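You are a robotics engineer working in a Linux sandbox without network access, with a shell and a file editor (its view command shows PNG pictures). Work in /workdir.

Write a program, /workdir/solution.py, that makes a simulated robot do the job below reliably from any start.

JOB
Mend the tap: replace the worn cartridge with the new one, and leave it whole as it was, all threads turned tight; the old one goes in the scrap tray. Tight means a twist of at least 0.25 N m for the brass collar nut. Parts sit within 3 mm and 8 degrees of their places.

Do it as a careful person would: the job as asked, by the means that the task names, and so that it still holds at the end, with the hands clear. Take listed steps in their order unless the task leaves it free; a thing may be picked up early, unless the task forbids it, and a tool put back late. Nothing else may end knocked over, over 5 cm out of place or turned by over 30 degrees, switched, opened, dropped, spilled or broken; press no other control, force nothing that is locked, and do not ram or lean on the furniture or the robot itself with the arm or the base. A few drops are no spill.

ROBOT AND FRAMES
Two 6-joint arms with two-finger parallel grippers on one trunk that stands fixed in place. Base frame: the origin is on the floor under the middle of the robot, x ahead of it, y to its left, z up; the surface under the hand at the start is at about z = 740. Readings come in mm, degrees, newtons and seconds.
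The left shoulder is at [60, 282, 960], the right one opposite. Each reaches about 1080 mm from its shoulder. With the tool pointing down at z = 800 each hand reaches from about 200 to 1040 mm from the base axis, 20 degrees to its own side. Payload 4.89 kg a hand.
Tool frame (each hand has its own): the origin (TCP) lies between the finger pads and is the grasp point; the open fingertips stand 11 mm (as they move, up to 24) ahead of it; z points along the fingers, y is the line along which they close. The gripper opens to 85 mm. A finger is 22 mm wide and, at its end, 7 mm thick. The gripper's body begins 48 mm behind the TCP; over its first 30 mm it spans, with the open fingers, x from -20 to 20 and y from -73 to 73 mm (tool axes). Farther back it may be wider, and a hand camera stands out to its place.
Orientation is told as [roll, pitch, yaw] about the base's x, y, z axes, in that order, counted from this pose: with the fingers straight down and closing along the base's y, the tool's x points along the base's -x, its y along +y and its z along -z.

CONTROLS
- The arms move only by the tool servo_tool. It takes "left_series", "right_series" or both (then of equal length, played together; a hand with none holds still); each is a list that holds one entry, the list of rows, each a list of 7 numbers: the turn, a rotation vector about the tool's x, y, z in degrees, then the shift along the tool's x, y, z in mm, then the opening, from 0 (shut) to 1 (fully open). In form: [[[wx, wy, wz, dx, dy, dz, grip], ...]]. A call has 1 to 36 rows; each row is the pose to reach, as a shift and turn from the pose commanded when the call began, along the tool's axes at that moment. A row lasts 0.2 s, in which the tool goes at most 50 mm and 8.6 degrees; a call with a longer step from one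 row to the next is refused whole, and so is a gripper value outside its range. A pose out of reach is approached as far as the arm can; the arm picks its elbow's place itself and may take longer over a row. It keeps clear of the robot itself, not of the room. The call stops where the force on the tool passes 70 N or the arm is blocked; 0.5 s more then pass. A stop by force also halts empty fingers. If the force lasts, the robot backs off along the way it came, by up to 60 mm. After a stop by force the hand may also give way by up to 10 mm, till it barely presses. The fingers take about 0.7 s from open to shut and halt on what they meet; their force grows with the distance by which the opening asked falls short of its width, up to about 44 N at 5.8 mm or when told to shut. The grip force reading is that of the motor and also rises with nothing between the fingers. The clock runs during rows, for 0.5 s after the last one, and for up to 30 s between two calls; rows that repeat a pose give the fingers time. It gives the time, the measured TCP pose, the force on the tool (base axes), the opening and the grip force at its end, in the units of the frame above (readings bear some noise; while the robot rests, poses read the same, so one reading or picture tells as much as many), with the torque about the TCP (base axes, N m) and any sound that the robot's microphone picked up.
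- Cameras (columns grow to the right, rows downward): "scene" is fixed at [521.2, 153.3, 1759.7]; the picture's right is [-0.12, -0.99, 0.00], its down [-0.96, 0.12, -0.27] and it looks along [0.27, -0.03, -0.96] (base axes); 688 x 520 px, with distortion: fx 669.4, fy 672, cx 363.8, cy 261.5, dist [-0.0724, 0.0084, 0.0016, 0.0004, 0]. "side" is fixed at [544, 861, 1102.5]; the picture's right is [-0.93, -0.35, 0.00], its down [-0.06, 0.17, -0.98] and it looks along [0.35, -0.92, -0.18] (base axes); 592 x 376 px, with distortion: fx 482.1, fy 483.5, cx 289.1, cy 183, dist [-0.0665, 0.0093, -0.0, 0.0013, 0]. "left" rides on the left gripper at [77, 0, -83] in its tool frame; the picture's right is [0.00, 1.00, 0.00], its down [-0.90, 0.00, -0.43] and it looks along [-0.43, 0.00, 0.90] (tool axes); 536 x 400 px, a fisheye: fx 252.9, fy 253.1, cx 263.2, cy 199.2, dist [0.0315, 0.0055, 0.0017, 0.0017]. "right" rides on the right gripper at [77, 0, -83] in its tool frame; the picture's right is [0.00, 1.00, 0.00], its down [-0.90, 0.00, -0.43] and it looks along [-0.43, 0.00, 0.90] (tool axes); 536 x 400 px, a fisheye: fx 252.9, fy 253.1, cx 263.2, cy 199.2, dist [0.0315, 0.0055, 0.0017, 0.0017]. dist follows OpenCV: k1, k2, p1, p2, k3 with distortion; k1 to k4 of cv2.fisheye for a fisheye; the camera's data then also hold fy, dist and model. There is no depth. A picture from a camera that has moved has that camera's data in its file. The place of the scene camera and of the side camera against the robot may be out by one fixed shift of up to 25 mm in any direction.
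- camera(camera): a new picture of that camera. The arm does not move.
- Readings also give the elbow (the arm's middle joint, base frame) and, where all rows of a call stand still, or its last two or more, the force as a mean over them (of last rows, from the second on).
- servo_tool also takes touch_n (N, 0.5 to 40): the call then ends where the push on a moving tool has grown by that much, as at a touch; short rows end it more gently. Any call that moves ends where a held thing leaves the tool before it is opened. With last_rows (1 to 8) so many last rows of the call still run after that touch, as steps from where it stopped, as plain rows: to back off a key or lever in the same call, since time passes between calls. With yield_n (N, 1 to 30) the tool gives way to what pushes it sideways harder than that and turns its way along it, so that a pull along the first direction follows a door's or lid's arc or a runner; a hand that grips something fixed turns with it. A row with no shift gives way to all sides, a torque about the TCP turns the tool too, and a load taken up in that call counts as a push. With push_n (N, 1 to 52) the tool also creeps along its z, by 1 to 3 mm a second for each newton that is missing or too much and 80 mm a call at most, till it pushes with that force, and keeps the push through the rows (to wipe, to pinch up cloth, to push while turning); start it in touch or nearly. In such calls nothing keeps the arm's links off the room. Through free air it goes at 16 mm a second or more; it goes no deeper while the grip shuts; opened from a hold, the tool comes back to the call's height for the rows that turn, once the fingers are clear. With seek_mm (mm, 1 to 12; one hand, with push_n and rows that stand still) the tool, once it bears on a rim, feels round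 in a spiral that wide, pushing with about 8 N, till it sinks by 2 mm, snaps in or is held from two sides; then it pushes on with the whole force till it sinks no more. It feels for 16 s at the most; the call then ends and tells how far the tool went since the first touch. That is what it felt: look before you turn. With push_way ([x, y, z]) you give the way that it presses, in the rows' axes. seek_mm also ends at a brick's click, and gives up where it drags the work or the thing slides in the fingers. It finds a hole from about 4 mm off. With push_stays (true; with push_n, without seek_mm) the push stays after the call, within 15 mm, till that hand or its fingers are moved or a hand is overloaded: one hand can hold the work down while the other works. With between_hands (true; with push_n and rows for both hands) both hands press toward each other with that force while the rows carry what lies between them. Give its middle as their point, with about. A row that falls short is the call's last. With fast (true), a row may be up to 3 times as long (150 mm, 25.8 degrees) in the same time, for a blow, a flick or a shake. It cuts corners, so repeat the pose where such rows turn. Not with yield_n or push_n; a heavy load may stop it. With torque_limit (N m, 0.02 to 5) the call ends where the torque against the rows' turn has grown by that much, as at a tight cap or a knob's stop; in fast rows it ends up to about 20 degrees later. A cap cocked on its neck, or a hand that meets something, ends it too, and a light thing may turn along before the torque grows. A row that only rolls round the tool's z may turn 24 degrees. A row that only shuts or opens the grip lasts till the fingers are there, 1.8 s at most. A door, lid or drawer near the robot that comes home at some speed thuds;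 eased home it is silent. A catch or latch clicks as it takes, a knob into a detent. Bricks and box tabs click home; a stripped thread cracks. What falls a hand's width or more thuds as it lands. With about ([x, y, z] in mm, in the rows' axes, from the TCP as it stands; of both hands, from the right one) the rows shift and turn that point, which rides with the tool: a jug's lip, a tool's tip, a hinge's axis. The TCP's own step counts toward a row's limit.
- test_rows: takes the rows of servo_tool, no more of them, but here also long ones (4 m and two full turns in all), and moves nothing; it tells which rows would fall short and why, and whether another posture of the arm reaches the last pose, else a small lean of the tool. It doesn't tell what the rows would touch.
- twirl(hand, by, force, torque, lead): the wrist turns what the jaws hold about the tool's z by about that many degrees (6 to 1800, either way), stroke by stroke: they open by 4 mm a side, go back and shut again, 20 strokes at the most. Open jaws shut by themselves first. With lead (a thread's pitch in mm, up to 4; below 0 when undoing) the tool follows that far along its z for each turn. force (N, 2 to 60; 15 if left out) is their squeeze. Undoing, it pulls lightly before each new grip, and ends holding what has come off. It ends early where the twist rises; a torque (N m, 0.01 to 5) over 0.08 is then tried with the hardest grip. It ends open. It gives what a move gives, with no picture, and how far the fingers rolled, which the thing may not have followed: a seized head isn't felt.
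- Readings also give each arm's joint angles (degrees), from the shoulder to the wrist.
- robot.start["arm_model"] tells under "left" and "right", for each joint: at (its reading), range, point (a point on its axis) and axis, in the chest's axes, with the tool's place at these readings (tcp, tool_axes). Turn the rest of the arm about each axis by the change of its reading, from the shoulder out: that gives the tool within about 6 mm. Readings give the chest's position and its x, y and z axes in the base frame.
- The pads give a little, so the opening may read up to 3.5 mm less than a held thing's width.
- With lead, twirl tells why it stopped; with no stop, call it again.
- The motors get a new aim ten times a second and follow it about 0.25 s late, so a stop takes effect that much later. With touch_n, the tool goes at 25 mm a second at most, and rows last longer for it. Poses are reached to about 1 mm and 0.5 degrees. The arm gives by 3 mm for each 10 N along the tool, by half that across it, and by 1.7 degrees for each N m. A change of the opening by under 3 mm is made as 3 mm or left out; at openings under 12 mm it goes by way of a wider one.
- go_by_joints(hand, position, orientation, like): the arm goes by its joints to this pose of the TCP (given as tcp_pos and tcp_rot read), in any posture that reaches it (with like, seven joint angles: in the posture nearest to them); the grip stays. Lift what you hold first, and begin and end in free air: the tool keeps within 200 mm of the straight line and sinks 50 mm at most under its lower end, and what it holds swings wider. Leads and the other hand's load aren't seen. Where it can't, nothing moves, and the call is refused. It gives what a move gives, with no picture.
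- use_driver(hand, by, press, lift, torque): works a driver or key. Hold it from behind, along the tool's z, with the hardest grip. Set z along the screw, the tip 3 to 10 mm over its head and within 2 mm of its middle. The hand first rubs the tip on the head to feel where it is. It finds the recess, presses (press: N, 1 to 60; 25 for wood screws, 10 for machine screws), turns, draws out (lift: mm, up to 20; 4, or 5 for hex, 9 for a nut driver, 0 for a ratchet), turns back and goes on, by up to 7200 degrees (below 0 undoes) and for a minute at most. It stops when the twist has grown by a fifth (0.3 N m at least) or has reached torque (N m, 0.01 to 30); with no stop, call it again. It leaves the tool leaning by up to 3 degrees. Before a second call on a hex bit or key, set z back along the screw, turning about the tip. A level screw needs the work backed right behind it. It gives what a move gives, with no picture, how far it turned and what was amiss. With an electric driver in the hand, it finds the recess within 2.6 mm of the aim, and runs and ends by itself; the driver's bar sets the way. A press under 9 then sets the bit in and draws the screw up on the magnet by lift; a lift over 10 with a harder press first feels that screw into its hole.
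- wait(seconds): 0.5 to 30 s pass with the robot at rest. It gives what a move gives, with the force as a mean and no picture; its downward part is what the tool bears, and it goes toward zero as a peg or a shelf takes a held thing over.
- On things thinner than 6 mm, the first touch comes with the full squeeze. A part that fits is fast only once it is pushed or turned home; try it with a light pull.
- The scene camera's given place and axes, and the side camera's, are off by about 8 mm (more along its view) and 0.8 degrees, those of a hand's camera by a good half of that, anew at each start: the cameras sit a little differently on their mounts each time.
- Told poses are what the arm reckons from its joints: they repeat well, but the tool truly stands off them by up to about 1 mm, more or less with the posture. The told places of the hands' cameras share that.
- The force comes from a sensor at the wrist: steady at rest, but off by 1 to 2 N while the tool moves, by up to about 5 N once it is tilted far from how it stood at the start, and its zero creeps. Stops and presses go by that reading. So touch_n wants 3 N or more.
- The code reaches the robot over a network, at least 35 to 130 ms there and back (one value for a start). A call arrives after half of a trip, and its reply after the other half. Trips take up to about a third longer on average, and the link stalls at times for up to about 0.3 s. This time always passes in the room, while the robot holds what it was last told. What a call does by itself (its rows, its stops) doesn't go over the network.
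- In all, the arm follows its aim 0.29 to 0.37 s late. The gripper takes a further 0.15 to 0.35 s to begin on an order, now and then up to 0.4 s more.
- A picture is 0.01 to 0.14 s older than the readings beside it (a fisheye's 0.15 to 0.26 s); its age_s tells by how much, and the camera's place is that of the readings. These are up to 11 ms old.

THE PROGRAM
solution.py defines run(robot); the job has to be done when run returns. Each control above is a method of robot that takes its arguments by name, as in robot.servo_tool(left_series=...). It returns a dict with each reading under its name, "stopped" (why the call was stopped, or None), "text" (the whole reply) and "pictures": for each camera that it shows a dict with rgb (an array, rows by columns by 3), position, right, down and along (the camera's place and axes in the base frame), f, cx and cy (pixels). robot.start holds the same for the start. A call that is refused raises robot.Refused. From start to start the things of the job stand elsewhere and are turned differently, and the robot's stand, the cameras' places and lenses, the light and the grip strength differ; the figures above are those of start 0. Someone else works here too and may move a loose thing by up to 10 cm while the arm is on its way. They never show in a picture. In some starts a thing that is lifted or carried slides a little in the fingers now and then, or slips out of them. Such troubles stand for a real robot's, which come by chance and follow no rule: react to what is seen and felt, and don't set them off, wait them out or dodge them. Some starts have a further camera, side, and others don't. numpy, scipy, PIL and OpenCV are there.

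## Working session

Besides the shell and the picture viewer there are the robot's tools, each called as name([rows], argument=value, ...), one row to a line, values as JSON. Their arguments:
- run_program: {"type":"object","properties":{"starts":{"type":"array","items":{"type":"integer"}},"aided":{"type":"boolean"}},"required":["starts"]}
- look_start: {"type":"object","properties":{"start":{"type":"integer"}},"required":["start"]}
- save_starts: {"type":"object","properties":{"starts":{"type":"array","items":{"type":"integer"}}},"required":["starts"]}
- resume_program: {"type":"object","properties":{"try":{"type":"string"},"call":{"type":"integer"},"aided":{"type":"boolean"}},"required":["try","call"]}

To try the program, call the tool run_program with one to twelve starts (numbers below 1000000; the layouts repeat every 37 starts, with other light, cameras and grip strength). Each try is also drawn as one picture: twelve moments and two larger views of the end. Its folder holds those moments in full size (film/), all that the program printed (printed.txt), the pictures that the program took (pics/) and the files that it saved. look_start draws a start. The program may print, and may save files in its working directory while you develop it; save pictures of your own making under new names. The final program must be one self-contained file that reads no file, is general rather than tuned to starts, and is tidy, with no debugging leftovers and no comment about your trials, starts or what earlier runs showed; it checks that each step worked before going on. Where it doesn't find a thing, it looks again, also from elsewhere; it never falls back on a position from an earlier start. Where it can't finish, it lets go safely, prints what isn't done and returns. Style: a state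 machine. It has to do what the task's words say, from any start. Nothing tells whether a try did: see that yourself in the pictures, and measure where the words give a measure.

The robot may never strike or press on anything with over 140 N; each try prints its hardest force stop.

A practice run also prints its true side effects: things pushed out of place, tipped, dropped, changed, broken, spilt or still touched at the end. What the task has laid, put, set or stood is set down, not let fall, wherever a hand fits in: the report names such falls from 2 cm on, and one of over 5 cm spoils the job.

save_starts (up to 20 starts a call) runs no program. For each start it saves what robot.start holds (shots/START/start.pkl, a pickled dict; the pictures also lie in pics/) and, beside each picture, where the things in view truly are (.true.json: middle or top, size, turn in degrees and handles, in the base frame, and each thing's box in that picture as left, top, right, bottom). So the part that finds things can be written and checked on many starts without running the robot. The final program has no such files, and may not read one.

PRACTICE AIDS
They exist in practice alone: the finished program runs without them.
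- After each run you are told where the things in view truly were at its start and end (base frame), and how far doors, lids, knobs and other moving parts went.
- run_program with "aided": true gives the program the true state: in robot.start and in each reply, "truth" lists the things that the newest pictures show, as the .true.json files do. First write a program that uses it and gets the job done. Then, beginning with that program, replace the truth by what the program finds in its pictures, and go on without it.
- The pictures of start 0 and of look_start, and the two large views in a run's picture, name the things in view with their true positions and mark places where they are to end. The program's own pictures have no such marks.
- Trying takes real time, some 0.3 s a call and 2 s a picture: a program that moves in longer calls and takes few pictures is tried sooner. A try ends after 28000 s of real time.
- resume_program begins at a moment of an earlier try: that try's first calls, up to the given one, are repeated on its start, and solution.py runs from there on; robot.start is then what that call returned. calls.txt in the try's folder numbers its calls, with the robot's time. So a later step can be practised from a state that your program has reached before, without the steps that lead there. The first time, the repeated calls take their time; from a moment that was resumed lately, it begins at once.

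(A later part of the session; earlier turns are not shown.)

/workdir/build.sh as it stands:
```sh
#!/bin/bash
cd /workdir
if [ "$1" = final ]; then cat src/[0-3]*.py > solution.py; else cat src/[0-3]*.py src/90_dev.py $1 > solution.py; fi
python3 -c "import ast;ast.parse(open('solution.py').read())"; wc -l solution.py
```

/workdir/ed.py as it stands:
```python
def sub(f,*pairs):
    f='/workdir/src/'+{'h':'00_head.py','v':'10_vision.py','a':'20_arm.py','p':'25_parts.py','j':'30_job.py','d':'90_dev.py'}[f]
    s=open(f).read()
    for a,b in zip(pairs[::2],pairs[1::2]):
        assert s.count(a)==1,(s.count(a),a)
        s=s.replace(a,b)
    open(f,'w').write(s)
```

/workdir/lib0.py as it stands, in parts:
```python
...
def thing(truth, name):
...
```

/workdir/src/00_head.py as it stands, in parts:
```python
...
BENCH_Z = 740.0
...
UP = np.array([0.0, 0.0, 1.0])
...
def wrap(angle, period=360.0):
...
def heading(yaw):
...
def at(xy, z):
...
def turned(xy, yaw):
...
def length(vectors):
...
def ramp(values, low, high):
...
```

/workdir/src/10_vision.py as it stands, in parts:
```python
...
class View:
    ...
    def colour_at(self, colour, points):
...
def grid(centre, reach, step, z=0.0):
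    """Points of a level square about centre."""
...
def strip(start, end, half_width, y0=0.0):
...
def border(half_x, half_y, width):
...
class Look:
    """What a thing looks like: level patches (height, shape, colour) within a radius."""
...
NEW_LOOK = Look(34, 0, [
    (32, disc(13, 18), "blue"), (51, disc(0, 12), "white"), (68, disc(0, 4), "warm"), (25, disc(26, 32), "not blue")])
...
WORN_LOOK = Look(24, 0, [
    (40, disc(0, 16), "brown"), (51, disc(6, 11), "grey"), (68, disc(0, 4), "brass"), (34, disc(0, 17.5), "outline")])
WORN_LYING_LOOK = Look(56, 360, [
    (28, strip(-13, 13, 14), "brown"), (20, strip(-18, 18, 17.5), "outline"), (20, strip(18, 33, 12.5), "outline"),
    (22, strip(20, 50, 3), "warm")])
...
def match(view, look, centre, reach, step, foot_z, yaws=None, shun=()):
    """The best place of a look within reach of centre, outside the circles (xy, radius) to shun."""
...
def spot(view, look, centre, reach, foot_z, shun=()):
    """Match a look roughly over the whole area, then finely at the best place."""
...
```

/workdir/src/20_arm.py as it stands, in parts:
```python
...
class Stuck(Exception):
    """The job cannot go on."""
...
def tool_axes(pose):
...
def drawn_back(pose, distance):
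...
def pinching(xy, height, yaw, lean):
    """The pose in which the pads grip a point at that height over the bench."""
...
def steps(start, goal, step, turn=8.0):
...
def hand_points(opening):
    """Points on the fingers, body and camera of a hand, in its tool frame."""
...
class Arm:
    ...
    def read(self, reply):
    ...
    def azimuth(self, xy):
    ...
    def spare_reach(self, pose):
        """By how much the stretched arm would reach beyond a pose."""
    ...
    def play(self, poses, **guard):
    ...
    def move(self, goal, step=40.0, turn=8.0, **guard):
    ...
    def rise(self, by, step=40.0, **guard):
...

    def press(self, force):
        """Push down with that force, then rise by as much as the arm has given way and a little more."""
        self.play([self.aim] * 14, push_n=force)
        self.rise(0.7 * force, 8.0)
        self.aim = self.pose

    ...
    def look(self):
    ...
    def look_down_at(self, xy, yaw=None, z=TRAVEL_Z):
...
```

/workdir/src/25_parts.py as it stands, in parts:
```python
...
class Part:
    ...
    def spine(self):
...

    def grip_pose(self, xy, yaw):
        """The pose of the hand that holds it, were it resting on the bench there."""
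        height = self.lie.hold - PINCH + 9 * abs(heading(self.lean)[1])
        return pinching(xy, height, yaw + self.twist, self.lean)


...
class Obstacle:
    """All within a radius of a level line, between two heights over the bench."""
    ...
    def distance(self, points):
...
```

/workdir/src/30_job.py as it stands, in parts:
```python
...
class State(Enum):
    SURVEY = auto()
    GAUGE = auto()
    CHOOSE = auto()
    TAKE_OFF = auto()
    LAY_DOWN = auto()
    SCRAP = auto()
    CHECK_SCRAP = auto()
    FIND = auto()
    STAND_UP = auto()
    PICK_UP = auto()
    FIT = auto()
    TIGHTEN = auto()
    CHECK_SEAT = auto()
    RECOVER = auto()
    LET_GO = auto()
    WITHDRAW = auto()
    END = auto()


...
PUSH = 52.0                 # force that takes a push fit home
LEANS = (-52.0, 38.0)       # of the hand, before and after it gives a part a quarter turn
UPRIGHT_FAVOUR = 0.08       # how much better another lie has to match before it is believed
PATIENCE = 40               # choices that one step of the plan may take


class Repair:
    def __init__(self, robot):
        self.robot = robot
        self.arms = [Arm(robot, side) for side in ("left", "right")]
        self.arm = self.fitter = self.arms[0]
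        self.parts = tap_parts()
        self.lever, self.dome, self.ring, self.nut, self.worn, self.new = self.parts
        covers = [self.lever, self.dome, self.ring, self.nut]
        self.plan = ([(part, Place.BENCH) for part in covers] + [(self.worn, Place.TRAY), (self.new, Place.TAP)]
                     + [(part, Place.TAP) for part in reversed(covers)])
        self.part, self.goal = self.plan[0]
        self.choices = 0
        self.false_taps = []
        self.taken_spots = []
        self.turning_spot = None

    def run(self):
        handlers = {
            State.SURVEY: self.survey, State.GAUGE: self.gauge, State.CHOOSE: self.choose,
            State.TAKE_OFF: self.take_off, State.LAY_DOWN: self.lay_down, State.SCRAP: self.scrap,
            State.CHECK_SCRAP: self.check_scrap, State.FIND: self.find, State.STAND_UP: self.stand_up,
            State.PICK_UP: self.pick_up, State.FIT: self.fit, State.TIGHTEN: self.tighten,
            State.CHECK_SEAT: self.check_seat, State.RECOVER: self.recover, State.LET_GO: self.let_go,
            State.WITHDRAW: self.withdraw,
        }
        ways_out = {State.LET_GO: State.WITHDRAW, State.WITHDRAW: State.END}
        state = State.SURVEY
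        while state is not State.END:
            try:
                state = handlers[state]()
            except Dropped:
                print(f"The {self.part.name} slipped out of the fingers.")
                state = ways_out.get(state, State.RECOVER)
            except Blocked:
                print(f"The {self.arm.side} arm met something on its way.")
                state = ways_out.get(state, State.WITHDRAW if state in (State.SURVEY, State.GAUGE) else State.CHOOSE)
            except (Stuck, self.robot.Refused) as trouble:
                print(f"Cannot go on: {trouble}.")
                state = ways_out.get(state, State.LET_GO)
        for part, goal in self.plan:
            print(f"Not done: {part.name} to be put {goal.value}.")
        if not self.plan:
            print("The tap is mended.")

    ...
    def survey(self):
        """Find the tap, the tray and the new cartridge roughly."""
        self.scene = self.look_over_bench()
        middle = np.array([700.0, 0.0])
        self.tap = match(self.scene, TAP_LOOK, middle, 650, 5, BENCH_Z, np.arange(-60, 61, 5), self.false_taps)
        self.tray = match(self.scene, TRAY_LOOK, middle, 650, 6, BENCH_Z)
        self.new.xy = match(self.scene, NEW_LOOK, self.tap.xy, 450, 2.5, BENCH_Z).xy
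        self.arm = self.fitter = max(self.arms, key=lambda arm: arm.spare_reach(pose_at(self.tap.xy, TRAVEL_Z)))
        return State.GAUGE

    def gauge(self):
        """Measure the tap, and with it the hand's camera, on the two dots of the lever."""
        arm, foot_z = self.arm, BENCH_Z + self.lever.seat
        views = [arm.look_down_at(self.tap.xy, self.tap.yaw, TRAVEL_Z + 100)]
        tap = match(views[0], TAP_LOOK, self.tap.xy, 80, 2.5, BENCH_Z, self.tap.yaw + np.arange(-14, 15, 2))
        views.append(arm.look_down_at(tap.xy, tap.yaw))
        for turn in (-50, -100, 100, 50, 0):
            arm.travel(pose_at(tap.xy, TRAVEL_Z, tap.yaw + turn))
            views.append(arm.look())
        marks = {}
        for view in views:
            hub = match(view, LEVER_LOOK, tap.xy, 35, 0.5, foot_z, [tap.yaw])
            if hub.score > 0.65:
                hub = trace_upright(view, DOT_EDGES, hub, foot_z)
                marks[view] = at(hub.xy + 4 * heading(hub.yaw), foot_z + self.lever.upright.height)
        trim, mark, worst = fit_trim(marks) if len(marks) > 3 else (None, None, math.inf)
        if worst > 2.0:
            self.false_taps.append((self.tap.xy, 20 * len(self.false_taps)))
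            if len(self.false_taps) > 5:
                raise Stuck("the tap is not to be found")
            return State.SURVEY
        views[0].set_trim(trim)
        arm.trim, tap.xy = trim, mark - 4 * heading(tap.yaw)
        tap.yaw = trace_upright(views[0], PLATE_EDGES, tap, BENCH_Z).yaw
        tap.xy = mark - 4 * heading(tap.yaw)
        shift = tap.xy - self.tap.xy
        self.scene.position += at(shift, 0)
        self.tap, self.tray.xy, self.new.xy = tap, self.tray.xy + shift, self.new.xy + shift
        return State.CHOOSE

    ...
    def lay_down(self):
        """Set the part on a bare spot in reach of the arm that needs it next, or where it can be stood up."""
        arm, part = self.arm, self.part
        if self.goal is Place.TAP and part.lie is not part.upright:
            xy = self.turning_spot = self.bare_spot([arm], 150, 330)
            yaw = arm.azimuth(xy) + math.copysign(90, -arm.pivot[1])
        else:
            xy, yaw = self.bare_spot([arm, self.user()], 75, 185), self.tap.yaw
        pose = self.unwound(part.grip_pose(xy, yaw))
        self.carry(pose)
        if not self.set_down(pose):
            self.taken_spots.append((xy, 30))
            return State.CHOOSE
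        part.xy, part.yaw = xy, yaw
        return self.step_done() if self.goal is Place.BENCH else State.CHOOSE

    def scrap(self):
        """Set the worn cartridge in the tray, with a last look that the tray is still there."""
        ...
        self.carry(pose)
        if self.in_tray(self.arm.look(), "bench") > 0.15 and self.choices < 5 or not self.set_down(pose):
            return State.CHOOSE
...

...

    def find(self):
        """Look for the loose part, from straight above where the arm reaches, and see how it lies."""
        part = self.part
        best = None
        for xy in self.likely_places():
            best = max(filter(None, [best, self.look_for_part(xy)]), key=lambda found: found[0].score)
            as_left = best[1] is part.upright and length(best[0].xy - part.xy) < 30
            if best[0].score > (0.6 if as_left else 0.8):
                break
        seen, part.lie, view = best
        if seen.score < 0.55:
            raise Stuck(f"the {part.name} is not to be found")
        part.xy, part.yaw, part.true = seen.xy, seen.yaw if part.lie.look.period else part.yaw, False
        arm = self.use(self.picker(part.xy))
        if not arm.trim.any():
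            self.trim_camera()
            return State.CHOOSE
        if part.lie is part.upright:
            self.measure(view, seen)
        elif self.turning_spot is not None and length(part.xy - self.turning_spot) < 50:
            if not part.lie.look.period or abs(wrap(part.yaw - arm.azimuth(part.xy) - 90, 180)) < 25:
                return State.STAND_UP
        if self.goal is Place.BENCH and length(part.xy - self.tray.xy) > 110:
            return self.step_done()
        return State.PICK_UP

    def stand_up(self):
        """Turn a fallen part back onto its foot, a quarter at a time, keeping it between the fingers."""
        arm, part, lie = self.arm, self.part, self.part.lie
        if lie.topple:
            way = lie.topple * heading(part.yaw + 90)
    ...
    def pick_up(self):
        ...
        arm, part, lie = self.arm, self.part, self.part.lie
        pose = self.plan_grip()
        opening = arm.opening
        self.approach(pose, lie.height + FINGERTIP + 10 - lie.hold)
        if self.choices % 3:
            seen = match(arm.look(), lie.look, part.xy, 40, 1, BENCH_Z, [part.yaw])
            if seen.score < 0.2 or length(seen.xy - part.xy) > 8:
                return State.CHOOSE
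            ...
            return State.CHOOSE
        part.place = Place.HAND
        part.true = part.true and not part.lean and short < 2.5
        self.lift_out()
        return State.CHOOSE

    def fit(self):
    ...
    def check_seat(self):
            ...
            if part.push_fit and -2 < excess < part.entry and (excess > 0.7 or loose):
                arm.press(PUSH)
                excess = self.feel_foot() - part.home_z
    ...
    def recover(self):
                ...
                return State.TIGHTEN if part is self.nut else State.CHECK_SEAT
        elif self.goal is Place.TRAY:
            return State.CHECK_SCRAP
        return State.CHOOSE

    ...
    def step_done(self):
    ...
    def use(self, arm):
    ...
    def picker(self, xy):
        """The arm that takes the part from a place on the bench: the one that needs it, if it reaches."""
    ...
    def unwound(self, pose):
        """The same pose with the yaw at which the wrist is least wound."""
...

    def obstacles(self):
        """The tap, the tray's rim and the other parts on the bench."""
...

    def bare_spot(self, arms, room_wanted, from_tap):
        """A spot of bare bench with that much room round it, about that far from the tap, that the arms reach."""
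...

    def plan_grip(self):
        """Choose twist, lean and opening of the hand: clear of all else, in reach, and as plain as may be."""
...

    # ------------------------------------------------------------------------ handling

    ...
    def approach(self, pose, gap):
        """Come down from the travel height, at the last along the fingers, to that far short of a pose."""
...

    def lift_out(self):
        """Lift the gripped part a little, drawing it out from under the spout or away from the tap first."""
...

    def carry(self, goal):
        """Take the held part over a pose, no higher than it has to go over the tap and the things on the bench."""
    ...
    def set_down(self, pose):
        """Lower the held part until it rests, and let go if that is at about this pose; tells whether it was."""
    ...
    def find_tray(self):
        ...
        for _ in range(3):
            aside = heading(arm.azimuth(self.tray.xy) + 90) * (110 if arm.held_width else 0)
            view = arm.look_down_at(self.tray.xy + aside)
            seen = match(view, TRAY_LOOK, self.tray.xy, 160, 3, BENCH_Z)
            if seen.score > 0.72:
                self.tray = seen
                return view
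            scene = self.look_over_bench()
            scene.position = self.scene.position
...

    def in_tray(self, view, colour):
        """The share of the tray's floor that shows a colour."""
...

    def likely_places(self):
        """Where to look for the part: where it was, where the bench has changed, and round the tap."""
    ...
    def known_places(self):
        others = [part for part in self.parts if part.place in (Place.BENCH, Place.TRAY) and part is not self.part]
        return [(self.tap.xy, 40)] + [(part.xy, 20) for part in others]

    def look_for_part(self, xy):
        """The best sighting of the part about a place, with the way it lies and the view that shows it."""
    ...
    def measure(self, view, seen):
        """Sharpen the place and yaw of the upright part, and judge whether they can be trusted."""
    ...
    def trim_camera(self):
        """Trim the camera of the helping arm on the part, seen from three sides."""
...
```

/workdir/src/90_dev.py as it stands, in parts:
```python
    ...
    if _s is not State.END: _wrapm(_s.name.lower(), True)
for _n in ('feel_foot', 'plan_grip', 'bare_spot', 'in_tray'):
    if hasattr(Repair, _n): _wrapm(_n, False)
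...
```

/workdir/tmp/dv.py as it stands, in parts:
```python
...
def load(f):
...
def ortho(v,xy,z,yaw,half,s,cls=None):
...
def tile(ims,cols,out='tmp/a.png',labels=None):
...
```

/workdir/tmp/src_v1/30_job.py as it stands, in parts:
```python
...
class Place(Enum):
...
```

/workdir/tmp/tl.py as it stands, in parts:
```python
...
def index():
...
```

View /workdir/tmp/a.png

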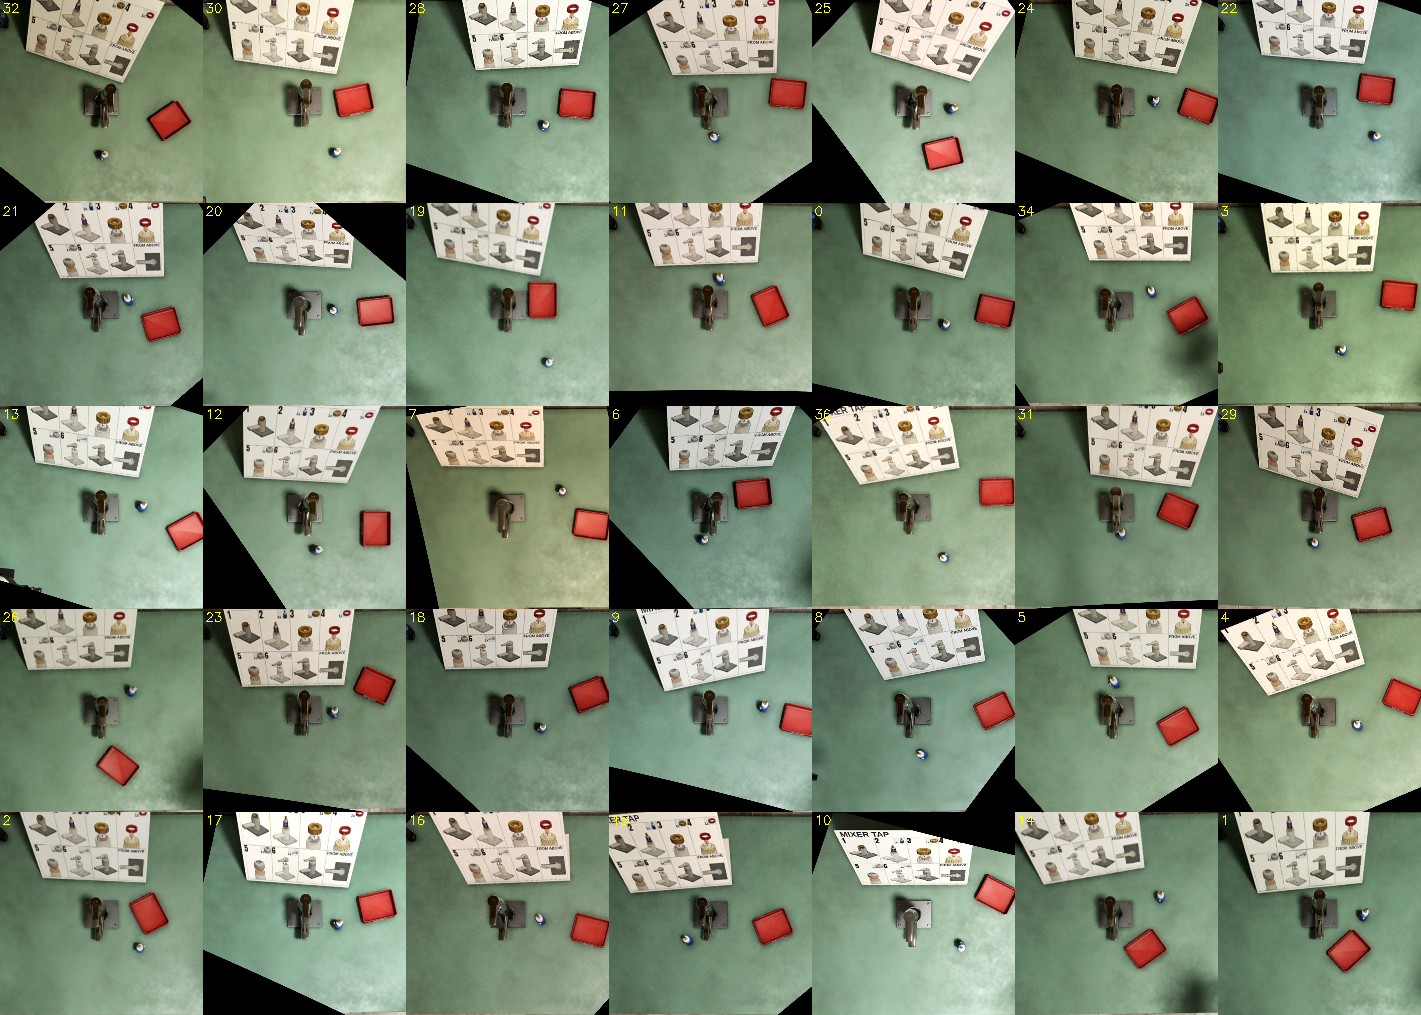

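```bash
cd /workdir && python3 - <<'E'
from ed import sub
sub('v','''        "blue": ramp(blueness''','''        "pink": ramp(redness, 0.3, 0.55) * ramp(redness + blueness, 0.3, 0.5),
        "blue": ramp(blueness''',
'''TRAY_LOOK = Look(115, 180, [(14, strip(-68, 68, 53), "red"), (14, border(73, 58, 12), "not red")])
''','''LEAFLET_LOOK = Look(245, 360, [
    (0, strip(3, 25, 200), "warm"), (0, strip(-20, -3, 200), "bench"),
    (0, strip(0, 20, 10, 228), "not warm"), (0, strip(0, 20, 10, -228), "not warm")])
TRAY_LOOK = Look(115, 180, [
    (22, strip(-68, 68, 53), "pink"), (22, border(65, 50, 6), "red"), (22, border(76, 61, 10), "not red")])
''')
E
cat > tmp/tt.py <<'E'
exec(open('tmp/dv.py').read())
R=[];S=[];ims=[];lab=[];done=set()
for r in sorted(glob.glob('runs/01[3-8]_*'))[::-1]:
    s=r.split('start')[1]
    if s in done: continue
    fs=sorted(glob.glob(r+'/[0-9][0-9][0-9]_*.pkl')); d=load(fs[0]); tap=load(fs[-1])['tap']
    t=[t for t in d['truth'] if t['name']=='scrap tray inside']
    if not t: continue
    done.add(s); c=np.array(t[0]['top'][:2])
    m=match(d['v'],TRAY_LOOK,np.array([700,0]),650,6,740); S.append((round(m.score,2),s,int(length(m.xy-c)),int(wrap(m.yaw-t[0]['yaw'],180))))
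    for f in [f for f in fs if 'tray' in f][:2]:
        m=match(load(f)['v'],TRAY_LOOK,c,160,3,740); R.append((round(m.score,2),s,int(length(m.xy-c)),int(wrap(m.yaw-t[0]['yaw'],180))))
    m=match(d['v'],LEAFLET_LOOK,tap[0]+150*heading(tap[1]),200,5,740,tap[1]+np.arange(-40,41,2.5))
    ims.append(ortho(d['v'],m.xy,740,m.yaw-90,260,0.36)[::-1][60:130]); lab.append('%s %.2f'%(s,m.score))
print(sorted(S)); print(sorted(R)); tile(ims,7,labels=lab)
E
python3 tmp/tt.py
```

```text
[(0.87, '26', 1, -3), (0.87, '36', 9, 0), (0.89, '20', 6, -1), (0.89, '9', 10, -2), (0.9, '14', 26, 2), (0.9, '7', 9, 1), (0.91, '10', 12, -2), (0.92, '22', 20, 3), (0.92, '3', 13, 0), (0.92, '31', 16, -1), (0.92, '4', 5, 1), (0.92, '5', 35, 3), (0.92, '8', 14, 2), (0.93, '11', 20, 0), (0.93, '16', 8, -1), (0.93, '17', 14, 0), (0.93, '23', 15, 1), (0.93, '32', 16, 1), (0.93, '34', 17, -2), (0.94, '15', 11, 1), (0.94, '19', 26, 0), (0.94, '2', 18, -2), (0.94, '25', 9, -3), (0.95, '13', 26, -3), (0.95, '24', 14, -2), (0.95, '28', 14, -4), (0.96, '1', 14, 2), (0.96, '12', 5, 2), (0.96, '18', 26, 3), (0.96, '21', 6, 1), (0.97, '29', 6, 0), (0.97, '30', 21, 0), (0.99, '0', 34, -2), (0.99, '27', 17, 2), (0.99, '6', 26, -1)]
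[(0.72, '18', 15, 3), (0.76, '18', 12, -4), (0.79, '1', 3, 2), (0.79, '22', 3, 3), (0.79, '36', 0, 0), (0.8, '25', 3, -3), (0.8, '25', 3, -3), (0.81, '1', 3, 2), (0.81, '36', 4, 0), (0.82, '23', 3, 1), (0.82, '32', 0, 1), (0.83, '11', 3, 0), (0.83, '20', 0, -1), (0.83, '21', 0, 1), (0.84, '22', 6, 3), (0.84, '26', 0, -3), (0.84, '26', 3, -3), (0.84, '28', 0, -4), (0.85, '19', 0, 0), (0.85, '24', 3, -2), (0.86, '0', 3, -2), (0.86, '0', 3, 5), (0.86, '24', 3, 5), (0.86, '29', 3, 0), (0.86, '31', 0, -1), (0.86, '7', 0, 1), (0.86, '7', 3, 1), (0.87, '14', 0, 2), (0.87, '23', 4, 1), (0.87, '27', 3, 2), (0.88, '20', 3, -1), (0.88, '21', 3, 1), (0.88, '30', 0, 0), (0.88, '30', 0, 0), (0.88, '32', 3, 1), (0.89, '11', 3, 0), (0.89, '27', 3, 2), (0.89, '28', 3, -4), (0.89, '31', 3, -1), (0.89, '6', 0, -1), (0.9, '14', 3, 2), (0.92, '29', 3, 0), (0.93, '6', 3, -1)]
```

View /workdir/tmp/a.png

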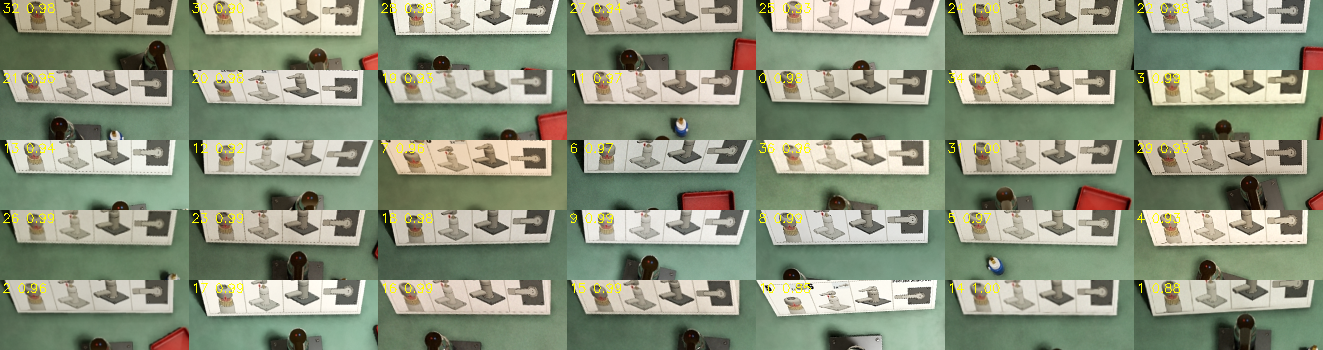

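```bash
cd /workdir && python3 - <<'E'
from ed import sub
import re
s=open('src/30_job.py').read()
def cut(a,b):
    i=s.index(a); return s[i:s.index(b,i)]
sub('j',
"    CHECK_SCRAP = auto()\n","",
"    PICK_UP = auto()\n","    PICK_UP = auto()\n    DRAG_CLEAR = auto()\n",
cut("            State.CHECK_SCRAP: self.check_scrap,","        }\n        ways_out"),
'''            State.FIND: self.find, State.STAND_UP: self.stand_up, State.PICK_UP: self.pick_up,
            State.DRAG_CLEAR: self.drag_clear, State.FIT: self.fit, State.TIGHTEN: self.tighten,
            State.CHECK_SEAT: self.check_seat, State.RECOVER: self.recover, State.LET_GO: self.let_go,
            State.WITHDRAW: self.withdraw,
''',
"PATIENCE = 40 ","PATIENCE = 30 ",
"        self.taken_spots = []\n","        self.taken_spots = []\n        self.vain_poses = []\n",
'''        self.tap, self.tray.xy, self.new.xy = tap, self.tray.xy + shift, self.new.xy + shift
''','''        self.tap = tap
        self.tray = match(self.scene, TRAY_LOOK, tap.xy, 650, 6, BENCH_Z)
        self.new.xy = match(self.scene, NEW_LOOK, tap.xy, 450, 2.5, BENCH_Z).xy
        self.leaflet = match(self.scene, LEAFLET_LOOK, tap.xy, 300, 5, BENCH_Z, tap.yaw + np.arange(-40, 41, 2.5))
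''',
'''        shift = tap.xy - self.tap.xy
        self.scene.position += at(shift, 0)
''','''        self.scene.position += at(tap.xy - self.tap.xy, 0)
''',
'''        self.tray = match(self.scene, TRAY_LOOK, middle, 650, 6, BENCH_Z)
        self.new.xy = match(self.scene, NEW_LOOK, self.tap.xy, 450, 2.5, BENCH_Z).xy
''','',
'"""Find the tap, the tray and the new cartridge roughly."""','"""Find the tap roughly, and choose the arm that reaches it best."""',
'"""Measure the tap, and with it the hand\'s camera, on the two dots of the lever."""','"""Measure the tap, and with it the cameras, on the two dots of the lever; then place all else."""',
cut("        if self.in_tray(self.arm.look()","    def find(self)"),
'''        floor = grid(self.tray.xy, 40, 2, BENCH_Z + 20)
        moved = self.arm.look().colour_at("bench", floor).mean() > 0.15
        if (not moved or self.choices > 4) and self.set_down(pose):
            self.part.xy = self.tray.xy
        return State.CHOOSE

''',
cut("        part = self.part\n        best = None","    def stand_up"),
'''        part = self.part
        best = None
        for xy in self.likely_places():
            best = max(filter(None, [best, self.look_for_part(xy)]), key=lambda found: found[0].score)
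            as_left = best[1] is part.lie and length(best[0].xy - part.xy) < 30
            if best[0].score > (0.6 if as_left else 0.8):
                break
        seen, lie, view = best
        if seen.score < 0.55:
            raise Stuck(f"the {part.name} is not to be found")
        part.lie, part.xy, part.yaw, part.true = lie, seen.xy, seen.yaw if lie.look.period else part.yaw, False
        if self.goal is Place.TRAY and self.in_tray(view):
            part.place = Place.TRAY
            return self.step_done()
        arm = self.use(self.picker(part.xy))
        if not arm.trim.any():
            self.trim_camera()
            return State.CHOOSE
        if lie is part.upright:
            self.measure(view, seen)
        elif self.turning_spot is not None and length(part.xy - self.turning_spot) < 50:
            if not lie.look.period or abs(wrap(part.yaw - arm.azimuth(part.xy) - 90, 180)) < 25:
                return State.STAND_UP
        if self.goal is Place.BENCH and part.true and length(part.xy - self.tray.xy) > 110:
            return self.step_done()
        return State.PICK_UP

''',
cut("        pose = self.plan_grip()\n","        self.approach(pose, lie.height"),
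'''        pose = self.plan_grip()
        if self.hindrance(pose) > 600 and self.way_out(self.obstacles(), 35).any():
            return State.DRAG_CLEAR
        self.vain_poses.append(pose)
        opening = arm.opening
''',
'''        part.place = Place.HAND
        part.true = part.true and not part.lean and short < 2.5
        self.lift_out()
        return State.CHOOSE
''','''        self.vain_poses.clear()
        part.place = Place.HAND
        part.true = part.true and not part.lean and short < 2.5
        shift = self.way_out(self.tap_obstacles(), 5)
        if shift.any():
            arm.move(arm.aim + np.r_[shift, 2, np.zeros(3)], 5.0, touch_n=15)
        arm.rise(15, 5.0)
        return State.CHOOSE

    def drag_clear(self):
        """Draw a part that the fingers cannot get round into the open, with their tips set lightly on it."""
        arm, part = self.arm, self.part
        arm.opening = 0.0
        points = [xy + offset for xy in part.spine()[::2] for offset in turned(np.eye(2), 0) * 0]
        pose = min((self.unwound(pinching(xy, part.lie.height, yaw, lean))
                    for xy, yaw, lean in itertools.product(part.top_points(), range(0, 360, 30), LEAN_CHOICES)),
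                   key=self.hindrance)
        self.vain_poses.append(pose)
        self.approach(pose, 25)
        arm.move(drawn_back(pose, 12 - part.lie.height), 2.0, touch_n=4)
        shift = self.way_out(self.obstacles(), 35)
        arm.press(6.0, steps(arm.aim, arm.aim + np.r_[shift, np.zeros(4)], 4.0))
        arm.move(drawn_back(arm.aim, 60), 15.0)
        part.xy = part.xy + shift
        return State.CHOOSE
''',
'''        points = [xy + offset for xy in part.spine()[::2] for offset in turned(np.eye(2), 0) * 0]
''','',
"arm.press(PUSH)","arm.press(PUSH, [arm.aim] * 14)",
'''        elif self.goal is Place.TRAY:
            return State.CHECK_SCRAP
''','',
cut("    def obstacles(self):","    def bare_spot"),
'''    def tap_obstacles(self):
        """Body, stem and spout."""
        tap = self.tap.xy
        return [Obstacle(tap, tap, 29, 120), Obstacle(tap, tap, 8, 138),
                Obstacle(tap, tap - 108 * heading(self.tap.yaw), 15, 66, 30)]

    def obstacles(self):
        """The tap, the tray's rim, the sloping leaflet and the other loose parts."""
        found = self.tap_obstacles()
        corners = self.tray.xy + turned([(70, 55), (-70, 55), (-70, -55), (70, -55)], self.tray.yaw)
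        found += [Obstacle(corners[k - 1], corners[k], 3, 24) for k in range(4)]
        if self.leaflet.score > 0.7:
            found += [Obstacle(*self.leaflet.xy + turned([(x, -200), (x, 200)], self.leaflet.yaw), 20, 1.3 * x)
                      for x in range(20, 221, 40)]
        return found + [Obstacle(*part.spine()[[0, -1]], part.radius, part.lie.height + 5)
                        for part in self.other_loose_parts()]

    def other_loose_parts(self):
        return [part for part in self.parts if part.place in (Place.BENCH, Place.TRAY) and part is not self.part]

''',
cut("    def plan_grip(self):","    # ------------------------------------------------------------------------ handling"),
'''    def room(self, pose):
        """The least distance of hand and wrist from the obstacles on their way into a pose."""
        hand = hand_points(self.arm.opening) @ tool_axes(pose).T
        way_in = np.vstack([hand + drawn_back(pose, back)[:3] for back in (0, 12, 24, 40, 70)])
        wrist = self.arm.wrist(pose)
        return min(min(thing.distance(way_in), thing.distance(wrist) - 70) for thing in self.obstacles())

    def hindrance(self, pose):
        """What speaks against a pose: too little room or reach, a wound or leaning wrist, a vain try of it."""
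        room, wound = self.room(pose), abs(pose[5] - self.arm.azimuth(pose[:2]))
        tries = sum(length(pose[:3] - vain[:3]) < 10 and length(pose[3:] - vain[3:]) < 25 for vain in self.vain_poses)
        return (20 * max(0, 10 - room) + 200 * max(0, 3 - room) + 200 * max(0, -self.arm.spare_reach(pose))
                + winding_cost(wound) + (150 + abs(pose[4])) * bool(pose[4]) + 350 * tries)

    def plan_grip(self):
        """Choose twist, lean and opening of the hand: clear of all else, in reach, and as plain as may be."""
        arm, part = self.arm, self.part

        def adopt(choice):
            part.twist, part.lean, arm.opening = choice
            return self.unwound(part.grip_pose(part.xy, part.yaw))

        def cost(choice):
            hindrance = self.hindrance(adopt(choice))
            wound_at_tap = abs(wrap(self.tap.yaw + part.twist - self.fitter.azimuth(self.tap.xy)))
            return hindrance + winding_cost(wound_at_tap) * part.true + abs(wrap(part.twist)) / 4 - arm.opening

        openings = part.lie.width + 22, part.lie.width + 12
        return adopt(min(itertools.product(part.lie.twists, LEAN_CHOICES, openings), key=cost))

    def way_out(self, obstacles, margin):
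        """The shortest level shift that takes the part that far clear of the obstacles, or as far as it can."""
        def room(shift):
            return min(thing.beside(self.part.spine() + shift).min() for thing in obstacles) - self.part.radius

        def worth(shift):
            rooms = [room(share * shift) for share in np.linspace(0, 1, 5)]
            return min(rooms[-1], margin) + 3 * min(0, min(rooms) - min(rooms[0], 0) + 1)

        if room(np.zeros(2)) >= margin:
            return np.zeros(2)
        return max((distance * heading(yaw) for distance in range(0, 100, 10) for yaw in range(0, 360, 15)), key=worth)

''',
cut("    def lift_out(self):","    def carry(self"),"",
cut("    def in_tray(self, view, colour):","    def likely_places"),
'''    def in_tray(self, view):
        """Whether the view shows the tray round the part."""
        tray = match(view, TRAY_LOOK, self.tray.xy, 110, 3, BENCH_Z)
        return tray.score > 0.55 and np.all(abs(turned(self.part.xy - tray.xy, -tray.yaw)) < [58, 43])

''',
'''            if seen.score > 0.72:
                self.tray = seen
                return view
''','''            if seen.score > 0.55:
                self.tray = seen
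                return
''',
'''            aside = heading(arm.azimuth(self.tray.xy) + 90) * (110 if arm.held_width else 0)
            view = arm.look_down_at(self.tray.xy + aside)
''','''            view = arm.look_down_at(self.tray.xy + 110 * heading(arm.azimuth(self.tray.xy) + 90))
''',
'''        others = [part for part in self.parts if part.place in (Place.BENCH, Place.TRAY) and part is not self.part]
        return [(self.tap.xy, 40)] + [(part.xy, 20) for part in others]
''','''        return [(self.tap.xy, 40)] + [(part.xy, 20) for part in self.other_loose_parts()]
''',
'''        if self.goal is Place.TAP and part.lie is not part.upright:
''','''        fallen = part.lie is not part.upright and part is not self.worn
        if fallen:
''',
"return self.step_done() if self.goal is Place.BENCH else State.CHOOSE","return self.step_done() if self.goal is Place.BENCH and not fallen else State.CHOOSE",
'''UPRIGHT_FAVOUR = 0.08 ''','''LEAN_CHOICES = (0, -20, 20, -35, 35, -50)
UPRIGHT_FAVOUR = 0.08 ''',
'''class Repair:
''','''def winding_cost(wound):
    return 2 * max(0, wound - 125) + 200 * max(0, wound - 162)


class Repair:
''')
sub('a','''    def press(self, force):
        """Push down with that force, then''','''    def press(self, force, poses):
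        """Push with that force through the poses, then''','self.play([self.aim] * 14, push_n=force)','self.play(poses, push_n=force)',
'then rise by as much as the arm has given way and a little more."""','then rise by more than the arm has given way."""')
sub('p','''    def grip_pose(self''','''    def top_points(self):
        """Where fingertips can be set on it, the best places first."""
        beside = [self.xy + 0.4 * self.radius * heading(yaw) for yaw in range(0, 360, 60)]
        return list(self.spine()[[0, 6, 3]]) if any(self.lie.spine) else [self.xy] + beside

    def grip_pose(self''')
sub('d',"'bare_spot', 'in_tray'","'bare_spot', 'in_tray', 'way_out'")
E
./build.sh; grep -n "scene.position\|look_over_bench" src/30_job.py
```

```text
1380 solution.py
89:        self.scene = self.look_over_bench()
120:        self.scene.position += at(tap.xy - self.tap.xy, 0)
556:    def look_over_bench(self):
570:            scene = self.look_over_bench()
571:            scene.position = self.scene.position
583:        scene = self.look_over_bench()
584:        scene.position = self.scene.position
```

```bash
cd /workdir && python3 - <<'E'
from ed import sub
sub('a','self.play(poses, push_n=force)','self.play(poses, push_n=force, push_way=(-UP @ tool_axes(self.aim)).tolist())','"""Push with that force through','"""Push down with that force through')
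E
cat > tmp/tw.py <<'E'
exec(open('tmp/dv.py').read())
for f in sorted(glob.glob('runs/01[68]_*/*tray*.pkl')):
    d=load(f); t=[t for t in d['truth'] if t['name']=='scrap tray inside']
    if not t: continue
    c=np.array(t[0]['top'][:2]); inn=d['tr'] and length(d['tr'][0]-c)<40
    S=[spot(d['v'],lk,c,50,740) for lk in (WORN_LOOK,WORN_LYING_LOOK)]
    print('IN ' if inn else 'out',f[5:16],*['%.2f/%d'%(s.score,length(s.xy-c)) for s in S])
E
python3 tmp/tw.py | sort | paste - - - -; ./lg 018_start19 "== FIND collar" 60 " look\|settle\|PIC\|travel<\|spot\|approach<\|trace\|match"
```

```text
IN  016_start0/ 0.71/11 0.54/23	IN  016_start18 0.65/20 0.47/24	IN  016_start23 0.71/11 0.55/12	IN  016_start26 0.75/2 0.33/12
IN  016_start29 0.70/11 0.40/7	IN  016_start3/ 0.72/13 0.55/19	IN  016_start31 0.76/5 0.41/17	IN  016_start34 0.80/4 0.30/16
IN  016_start36 0.73/2 0.33/13	IN  016_start6/ 0.70/3 0.40/14	IN  016_start7/ 0.71/12 0.37/3	IN  018_start0/ 0.65/10 0.57/12
IN  018_start11 0.71/4 0.37/15	IN  018_start20 0.72/3 0.39/16	IN  018_start21 0.80/1 0.30/15	IN  018_start22 0.68/10 0.53/12
IN  018_start24 0.68/13 0.39/7	IN  018_start27 0.70/3 0.43/16	IN  018_start28 0.76/3 0.29/13	IN  018_start32 0.77/4 0.35/16
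out 016_start0/ 0.05/53 0.26/50	out 016_start18 0.02/47 0.23/39	out 016_start23 0.01/51 0.30/44	out 016_start26 0.00/56 0.42/41
out 016_start29 0.01/41 0.34/53	out 016_start3/ 0.00/51 0.25/58	out 016_start31 0.00/40 0.15/51	out 016_start34 0.00/48 0.17/41
out 016_start36 0.03/65 0.13/44	out 016_start6/ 0.00/42 0.27/63	out 016_start7/ 0.00/62 0.35/58	out 018_start0/ 0.02/50 0.29/50
out 018_start11 0.01/61 0.29/55	out 018_start19 0.01/60 0.39/49	out 018_start20 0.00/55 0.34/41	out 018_start21 0.01/57 0.24/33
out 018_start22 0.00/28 0.28/54	out 018_start24 0.01/34 0.33/56	out 018_start25 0.00/16 0.43/53	out 018_start25 0.00/16 0.44/53
out 018_start25 0.00/18 0.44/53	out 018_start27 0.00/33 0.30/59	out 018_start28 0.00/32 0.41/55	out 018_start30 0.02/59 0.39/55
out 018_start30 0.03/39 0.40/54	out 018_start30 0.08/39 0.40/54	out 018_start32 0.05/59 0.24/32	
== FIND collar nut
 plan_grip [797.7 755.04 764. 0. 0. 13.87]
170 t339 l pick_up {'touch_n': 5} [797.7 755. 763.6] [-0.2 0.2 13.9] F [0 0 0] Tz 0.03 w 70.8 | part x0.3 y-0.1 h23.6 yaw117 tilt0 foot740 
171 t342 l open_to<grip [797.7 754.9 763.5] [-0.2 0.2 13.9] F [0 0 0] Tz 0.03 w 48.7 | part x0.3 y0.0 h23.5 yaw117 tilt0 foot740 
172 t343 l rise<lift_out [798. 755.3 780.9] [ 0. 0. 13.9] F [0 0 3] Tz 0.0 w 7.3 | part x0.2 y-15.8 h40.9 yaw116 tilt0 foot740 the held thing left the tool 
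== RECOVER collar nut
173 t345 l open_to<recover [797.8 755.1 780.7] [-0.1 0.1 13.9] F [0 0 0] Tz 0.01 w 68.3 | part x1.4 y-20.0 h40.7 yaw117 tilt0 foot740 
== FIND collar nut
 plan_grip [803.51 735.91 764. 0. 0. 13.87]
187 t366 l pick_up {'touch_n': 5} [803.4 736.1 764.2] [ 0. 0.2 13.7] F [0 0 0] Tz 0.03 w 71.7 | part x0.6 y-0.2 h24.2 yaw117 tilt0 foot740 
188 t368 l open_to<grip [803.4 736.2 764.3] [-0.1 0.2 13.7] F [0 0 0] Tz 0.04 w 48.7 | part x-0.4 y-0.1 h24.3 yaw117 tilt0 foot740 
189 t370 l rise<lift_out [803.5 736.3 779. ] [ 0. 0.2 13.7] F [ 0 0 -1] Tz 0.0 w 48.7 | part x-0.6 y-0.2 h24.0 yaw117 tilt0 foot755 
== FIT collar nut
190 t372 l carry<fit [813.2 614. 852.5] [ 0.2 0.1 13.7] F [ 0 -1 0] Tz 0.02 w 10.9 | part x10.0 y41.8 h112.5 yaw114 tilt0 foot740 the held thing left the tool 
== RECOVER collar nut
191 t373 l open_to<grip [813.2 614. 852. ] [ 0. 0.2 13.7] F [ 0 0 -1] Tz 0.02 w 0.0 | part x10.0 y41.8 h112.0 yaw114 tilt0 foot740 
192 t375 l open_to<recover [813.3 614.1 852. ] [ 0. 0.2 13.7] F [ 0 0 -1] Tz 0.01 w 69.2 | part x9.9 y41.8 h112.0 yaw114 tilt0 foot740 
196 t382 l open_to<feel_foot [827.5 454.4 926.1] [ 0. 0.2 13.7] F [0 0 0] Tz 0.02 w 33.9 | part x33.9 y200.3 h186.1 yaw114 tilt0 foot740 
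197 t389 l feel_down<feel_foot {'touch_n': 5.0} [827.5 455.1 862.8] [ 0. 0.2 13.7] F [ 0 -1 0] Tz 0.03 w 33.9 | part x33.7 y199.6 h122.8 yaw114 tilt0 foot740 
 feel_foot 822.19
== FIND collar nut
 plan_grip [813.18 656.95 764. 0. 0. 13.87]
== FIND collar nut
 plan_grip [818.5 563.99 764. 0. 0. -26.13]
224 t429 l pick_up {'touch_n': 5} [818.5 563.9 763.9] [ 0.1 -0.2 -26. ] F [0 0 0] Tz 0.02 w 71.1 | part x-0.1 y-1.0 h23.9 yaw151 tilt0 foot740 
225 t431 l open_to<grip [818.5 563.9 764.2] [ 0. -0.2 -26. ] F [0 0 0] Tz 0.02 w 48.7 | part x-0.5 y-0.1 h24.2 yaw152 tilt0 foot740 
226 t433 l rise<lift_out [818. 563.8 779.3] [ 0.1 -0.2 -26. ] F [1 0 0] Tz 0.0 w 38.4 | part x0.8 y2.9 h39.3 yaw153 tilt0 foot740 the held thing left the tool 
== RECOVER collar nut
227 t435 l open_to<recover [818.1 563.7 780.5] [ 0.1 -0.2 -26. ] F [0 0 0] Tz 0.01 w 68.9 | part x0.3 y6.0 h40.5 yaw155 tilt0 foot740 
231 t441 l open_to<feel_foot [827.7 455.1 926.6] [ 0. 0.3 14. ] F [0 0 0] Tz 0.01 w 33.6 | part x21.1 y112.1 h186.6 yaw115 tilt0 foot740 
232 t448 l feel_down<feel_foot {'touch_n': 5.0} [827.5 454.5 862.2] [ 0. 0.3 14. ] F [0 0 0] Tz 0.01 w 33.6 | part x21.4 y112.7 h122.2 yaw115 tilt0 foot740 
 feel_foot 821.6
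== FIND collar nut
 plan_grip [820.6 569.59 764. 0. 0. -6.13]
241 t465 l pick_up {'touch_n': 5} [820.7 569.5 764.4] [ 0. 0. -6.1] F [0 0 0] Tz 0.03 w 70.8 | part x0.4 y-0.5 h24.4 yaw135 tilt0 foot740 
242 t467 l open_to<grip [820.7 569.6 764.3] [ 0.1 0. -6.1] F [0 0 0] Tz 0.03 w 48.4 | part x0.4 y-0.6 h24.3 yaw135 tilt0 foot740 
243 t468 l rise<lift_out [821. 569.6 778.6] [ 0. 0. -6.1] F [ 0 0 -1] Tz 0.0 w 48.4 | part x0.1 y-0.6 h23.6 yaw135 tilt0 foot755 
== FIT collar nut
244 t472 l carry<fit [827.5 454.5 926.2] [ 0. 0. -6.1] F [ 0 0 -1] Tz 0.0 w 48.4 | part x-0.6 y0.4 h24.2 yaw135 tilt0 foot902 
246 t474 l fit [827.6 454.7 926. ] [ 0. 0. -6.1] F [ 0 0 -1] Tz 0.0 w 48.4 | part x-0.6 y0.2 h24.0 yaw135 tilt0 foot902 
247 t480 l feel_down<fit {'touch_n': 6.0} [827.9 455.1 856.9] [ 0. 0.1 -6.1] F [0 0 0] Tz 0.03 w 48.4 | part x-0.9 y-0.2 h23.9 yaw135 tilt0 foot833 TOUCH 
248 t482 l open_to<fit [827.9 455.1 857. ] [ 0. 0.1 -6.1] F [-1 0 0] Tz 0.02 w 68.3 | part x-0.9 y-0.2 h24.0 yaw135 tilt0 foot833 
== TIGHTEN collar nut
252 t487 l open_to<feel_foot [827.3 455. 926.1] [ 0. 0.1 13.9] F [ 0 -1 0] Tz 0.01 w 33.6 | part x-0.3 y0.1 h93.1 yaw115 tilt0 foot833 
253 t493 l feel_down<feel_foot {'touch_n': 5.0} [827.5 454.7 872.5] [ 0. 0.1 13.9] F [0 0 1] Tz 0.03 w 33.6 | part x-0.4 y0.4 h39.5 yaw115 tilt0 foot833 TOUCH 
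 feel_foot 831.9
254 t494 l rise<straddle [827.5 454.5 875.3] [ 0. 0.1 13.9] F [0 0 0] Tz 0.01 w 33.6 | part x-0.4 y0.6 h42.3 yaw115 tilt0 foot833 
255 t496 l open_to<straddle [827.5 454.5 875.4] [ 0. 0.1 13.9] F [0 0 0] Tz 0.02 w 68.9 | part x-0.4 y0.6 h42.4 yaw115 tilt0 foot833 
256 t497 l feel_down<straddle {'touch_n': 8.0} [827.6 454.8 855.2] [ 0. 0.1 13.9] F [0 0 0] Tz 0.01 w 68.9 | part x-0.5 y0.3 h22.2 yaw115 tilt0 foot833 
257 t567 l twirl<tighten {'by': 1800} [827.5 455.4 851.1] [ 0.5 -0.5 -135.5] F [0 0 0] Tz 0.01 w 72.8 | part x0.6 y-0.1 h23.1 yaw-66 tilt0 foot828 {'fingers rolled': 1050.0, 'strokes': 7}
258 t592 l twirl<tighten {'by': 1800} [827.4 455.4 850.8] [-0.1 0.7 69.4] F [0 0 0] Tz 0.01 w 72.5 | part x-0.5 y0.2 h22.8 yaw52 tilt0 foot828 the twist at the wrist rose to the torque asked for {'fingers rolled': 27.0, 'strokes':
== CHECK_SEAT collar nut
262 t598 l open_to<feel_foot [827.2 455.1 926. ] [-0.1 -0.3 13.8] F [1 0 0] Tz 0.01 w 34.4 | part x-0.2 y-0.0 h98.0 yaw107 tilt0 foot828 
263 t605 l feel_down<feel_foot {'touch_n': 5.0} [827.2 454.9 867.9] [-0.1 -0.2 13.8] F [0 0 1] Tz 0.02 w 34.4 | part x-0.2 y0.1 h39.9 yaw107 tilt0 foot828 TOUCH 
 feel_foot 827.3
== FIND stop ring
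 plan_grip [637.61 644.84 764.5 0. 0. 13.87]
274 t626 l pick_up {'touch_n': 5} [637.6 644.8 764.2] [-0.2 -0.1 14. ] F [0 0 0] Tz 0.01 w 56.3 | part x0.4 y0.1 h24.2 yaw0 tilt0 foot740 
275 t628 l open_to<grip [637.7 644.8 764.2] [-0.1 -0.1 14. ] F [0 0 0] Tz 0.01 w 33.6 | part x0.1 y-0.8 h24.2 yaw0 tilt0 foot740 
276 t629 l rise<lift_out [637.6 644.4 779.4] [-0.2 0. 14. ] F [0 0 0] Tz 0.0 w 33.6 | part x0.3 y-0.5 h24.4 yaw0 tilt0 foot755 
```

```bash
cd /workdir && ./build.sh && python3 -m pyflakes solution.py 2>/dev/null | head
```

```text
1380 solution.py
```

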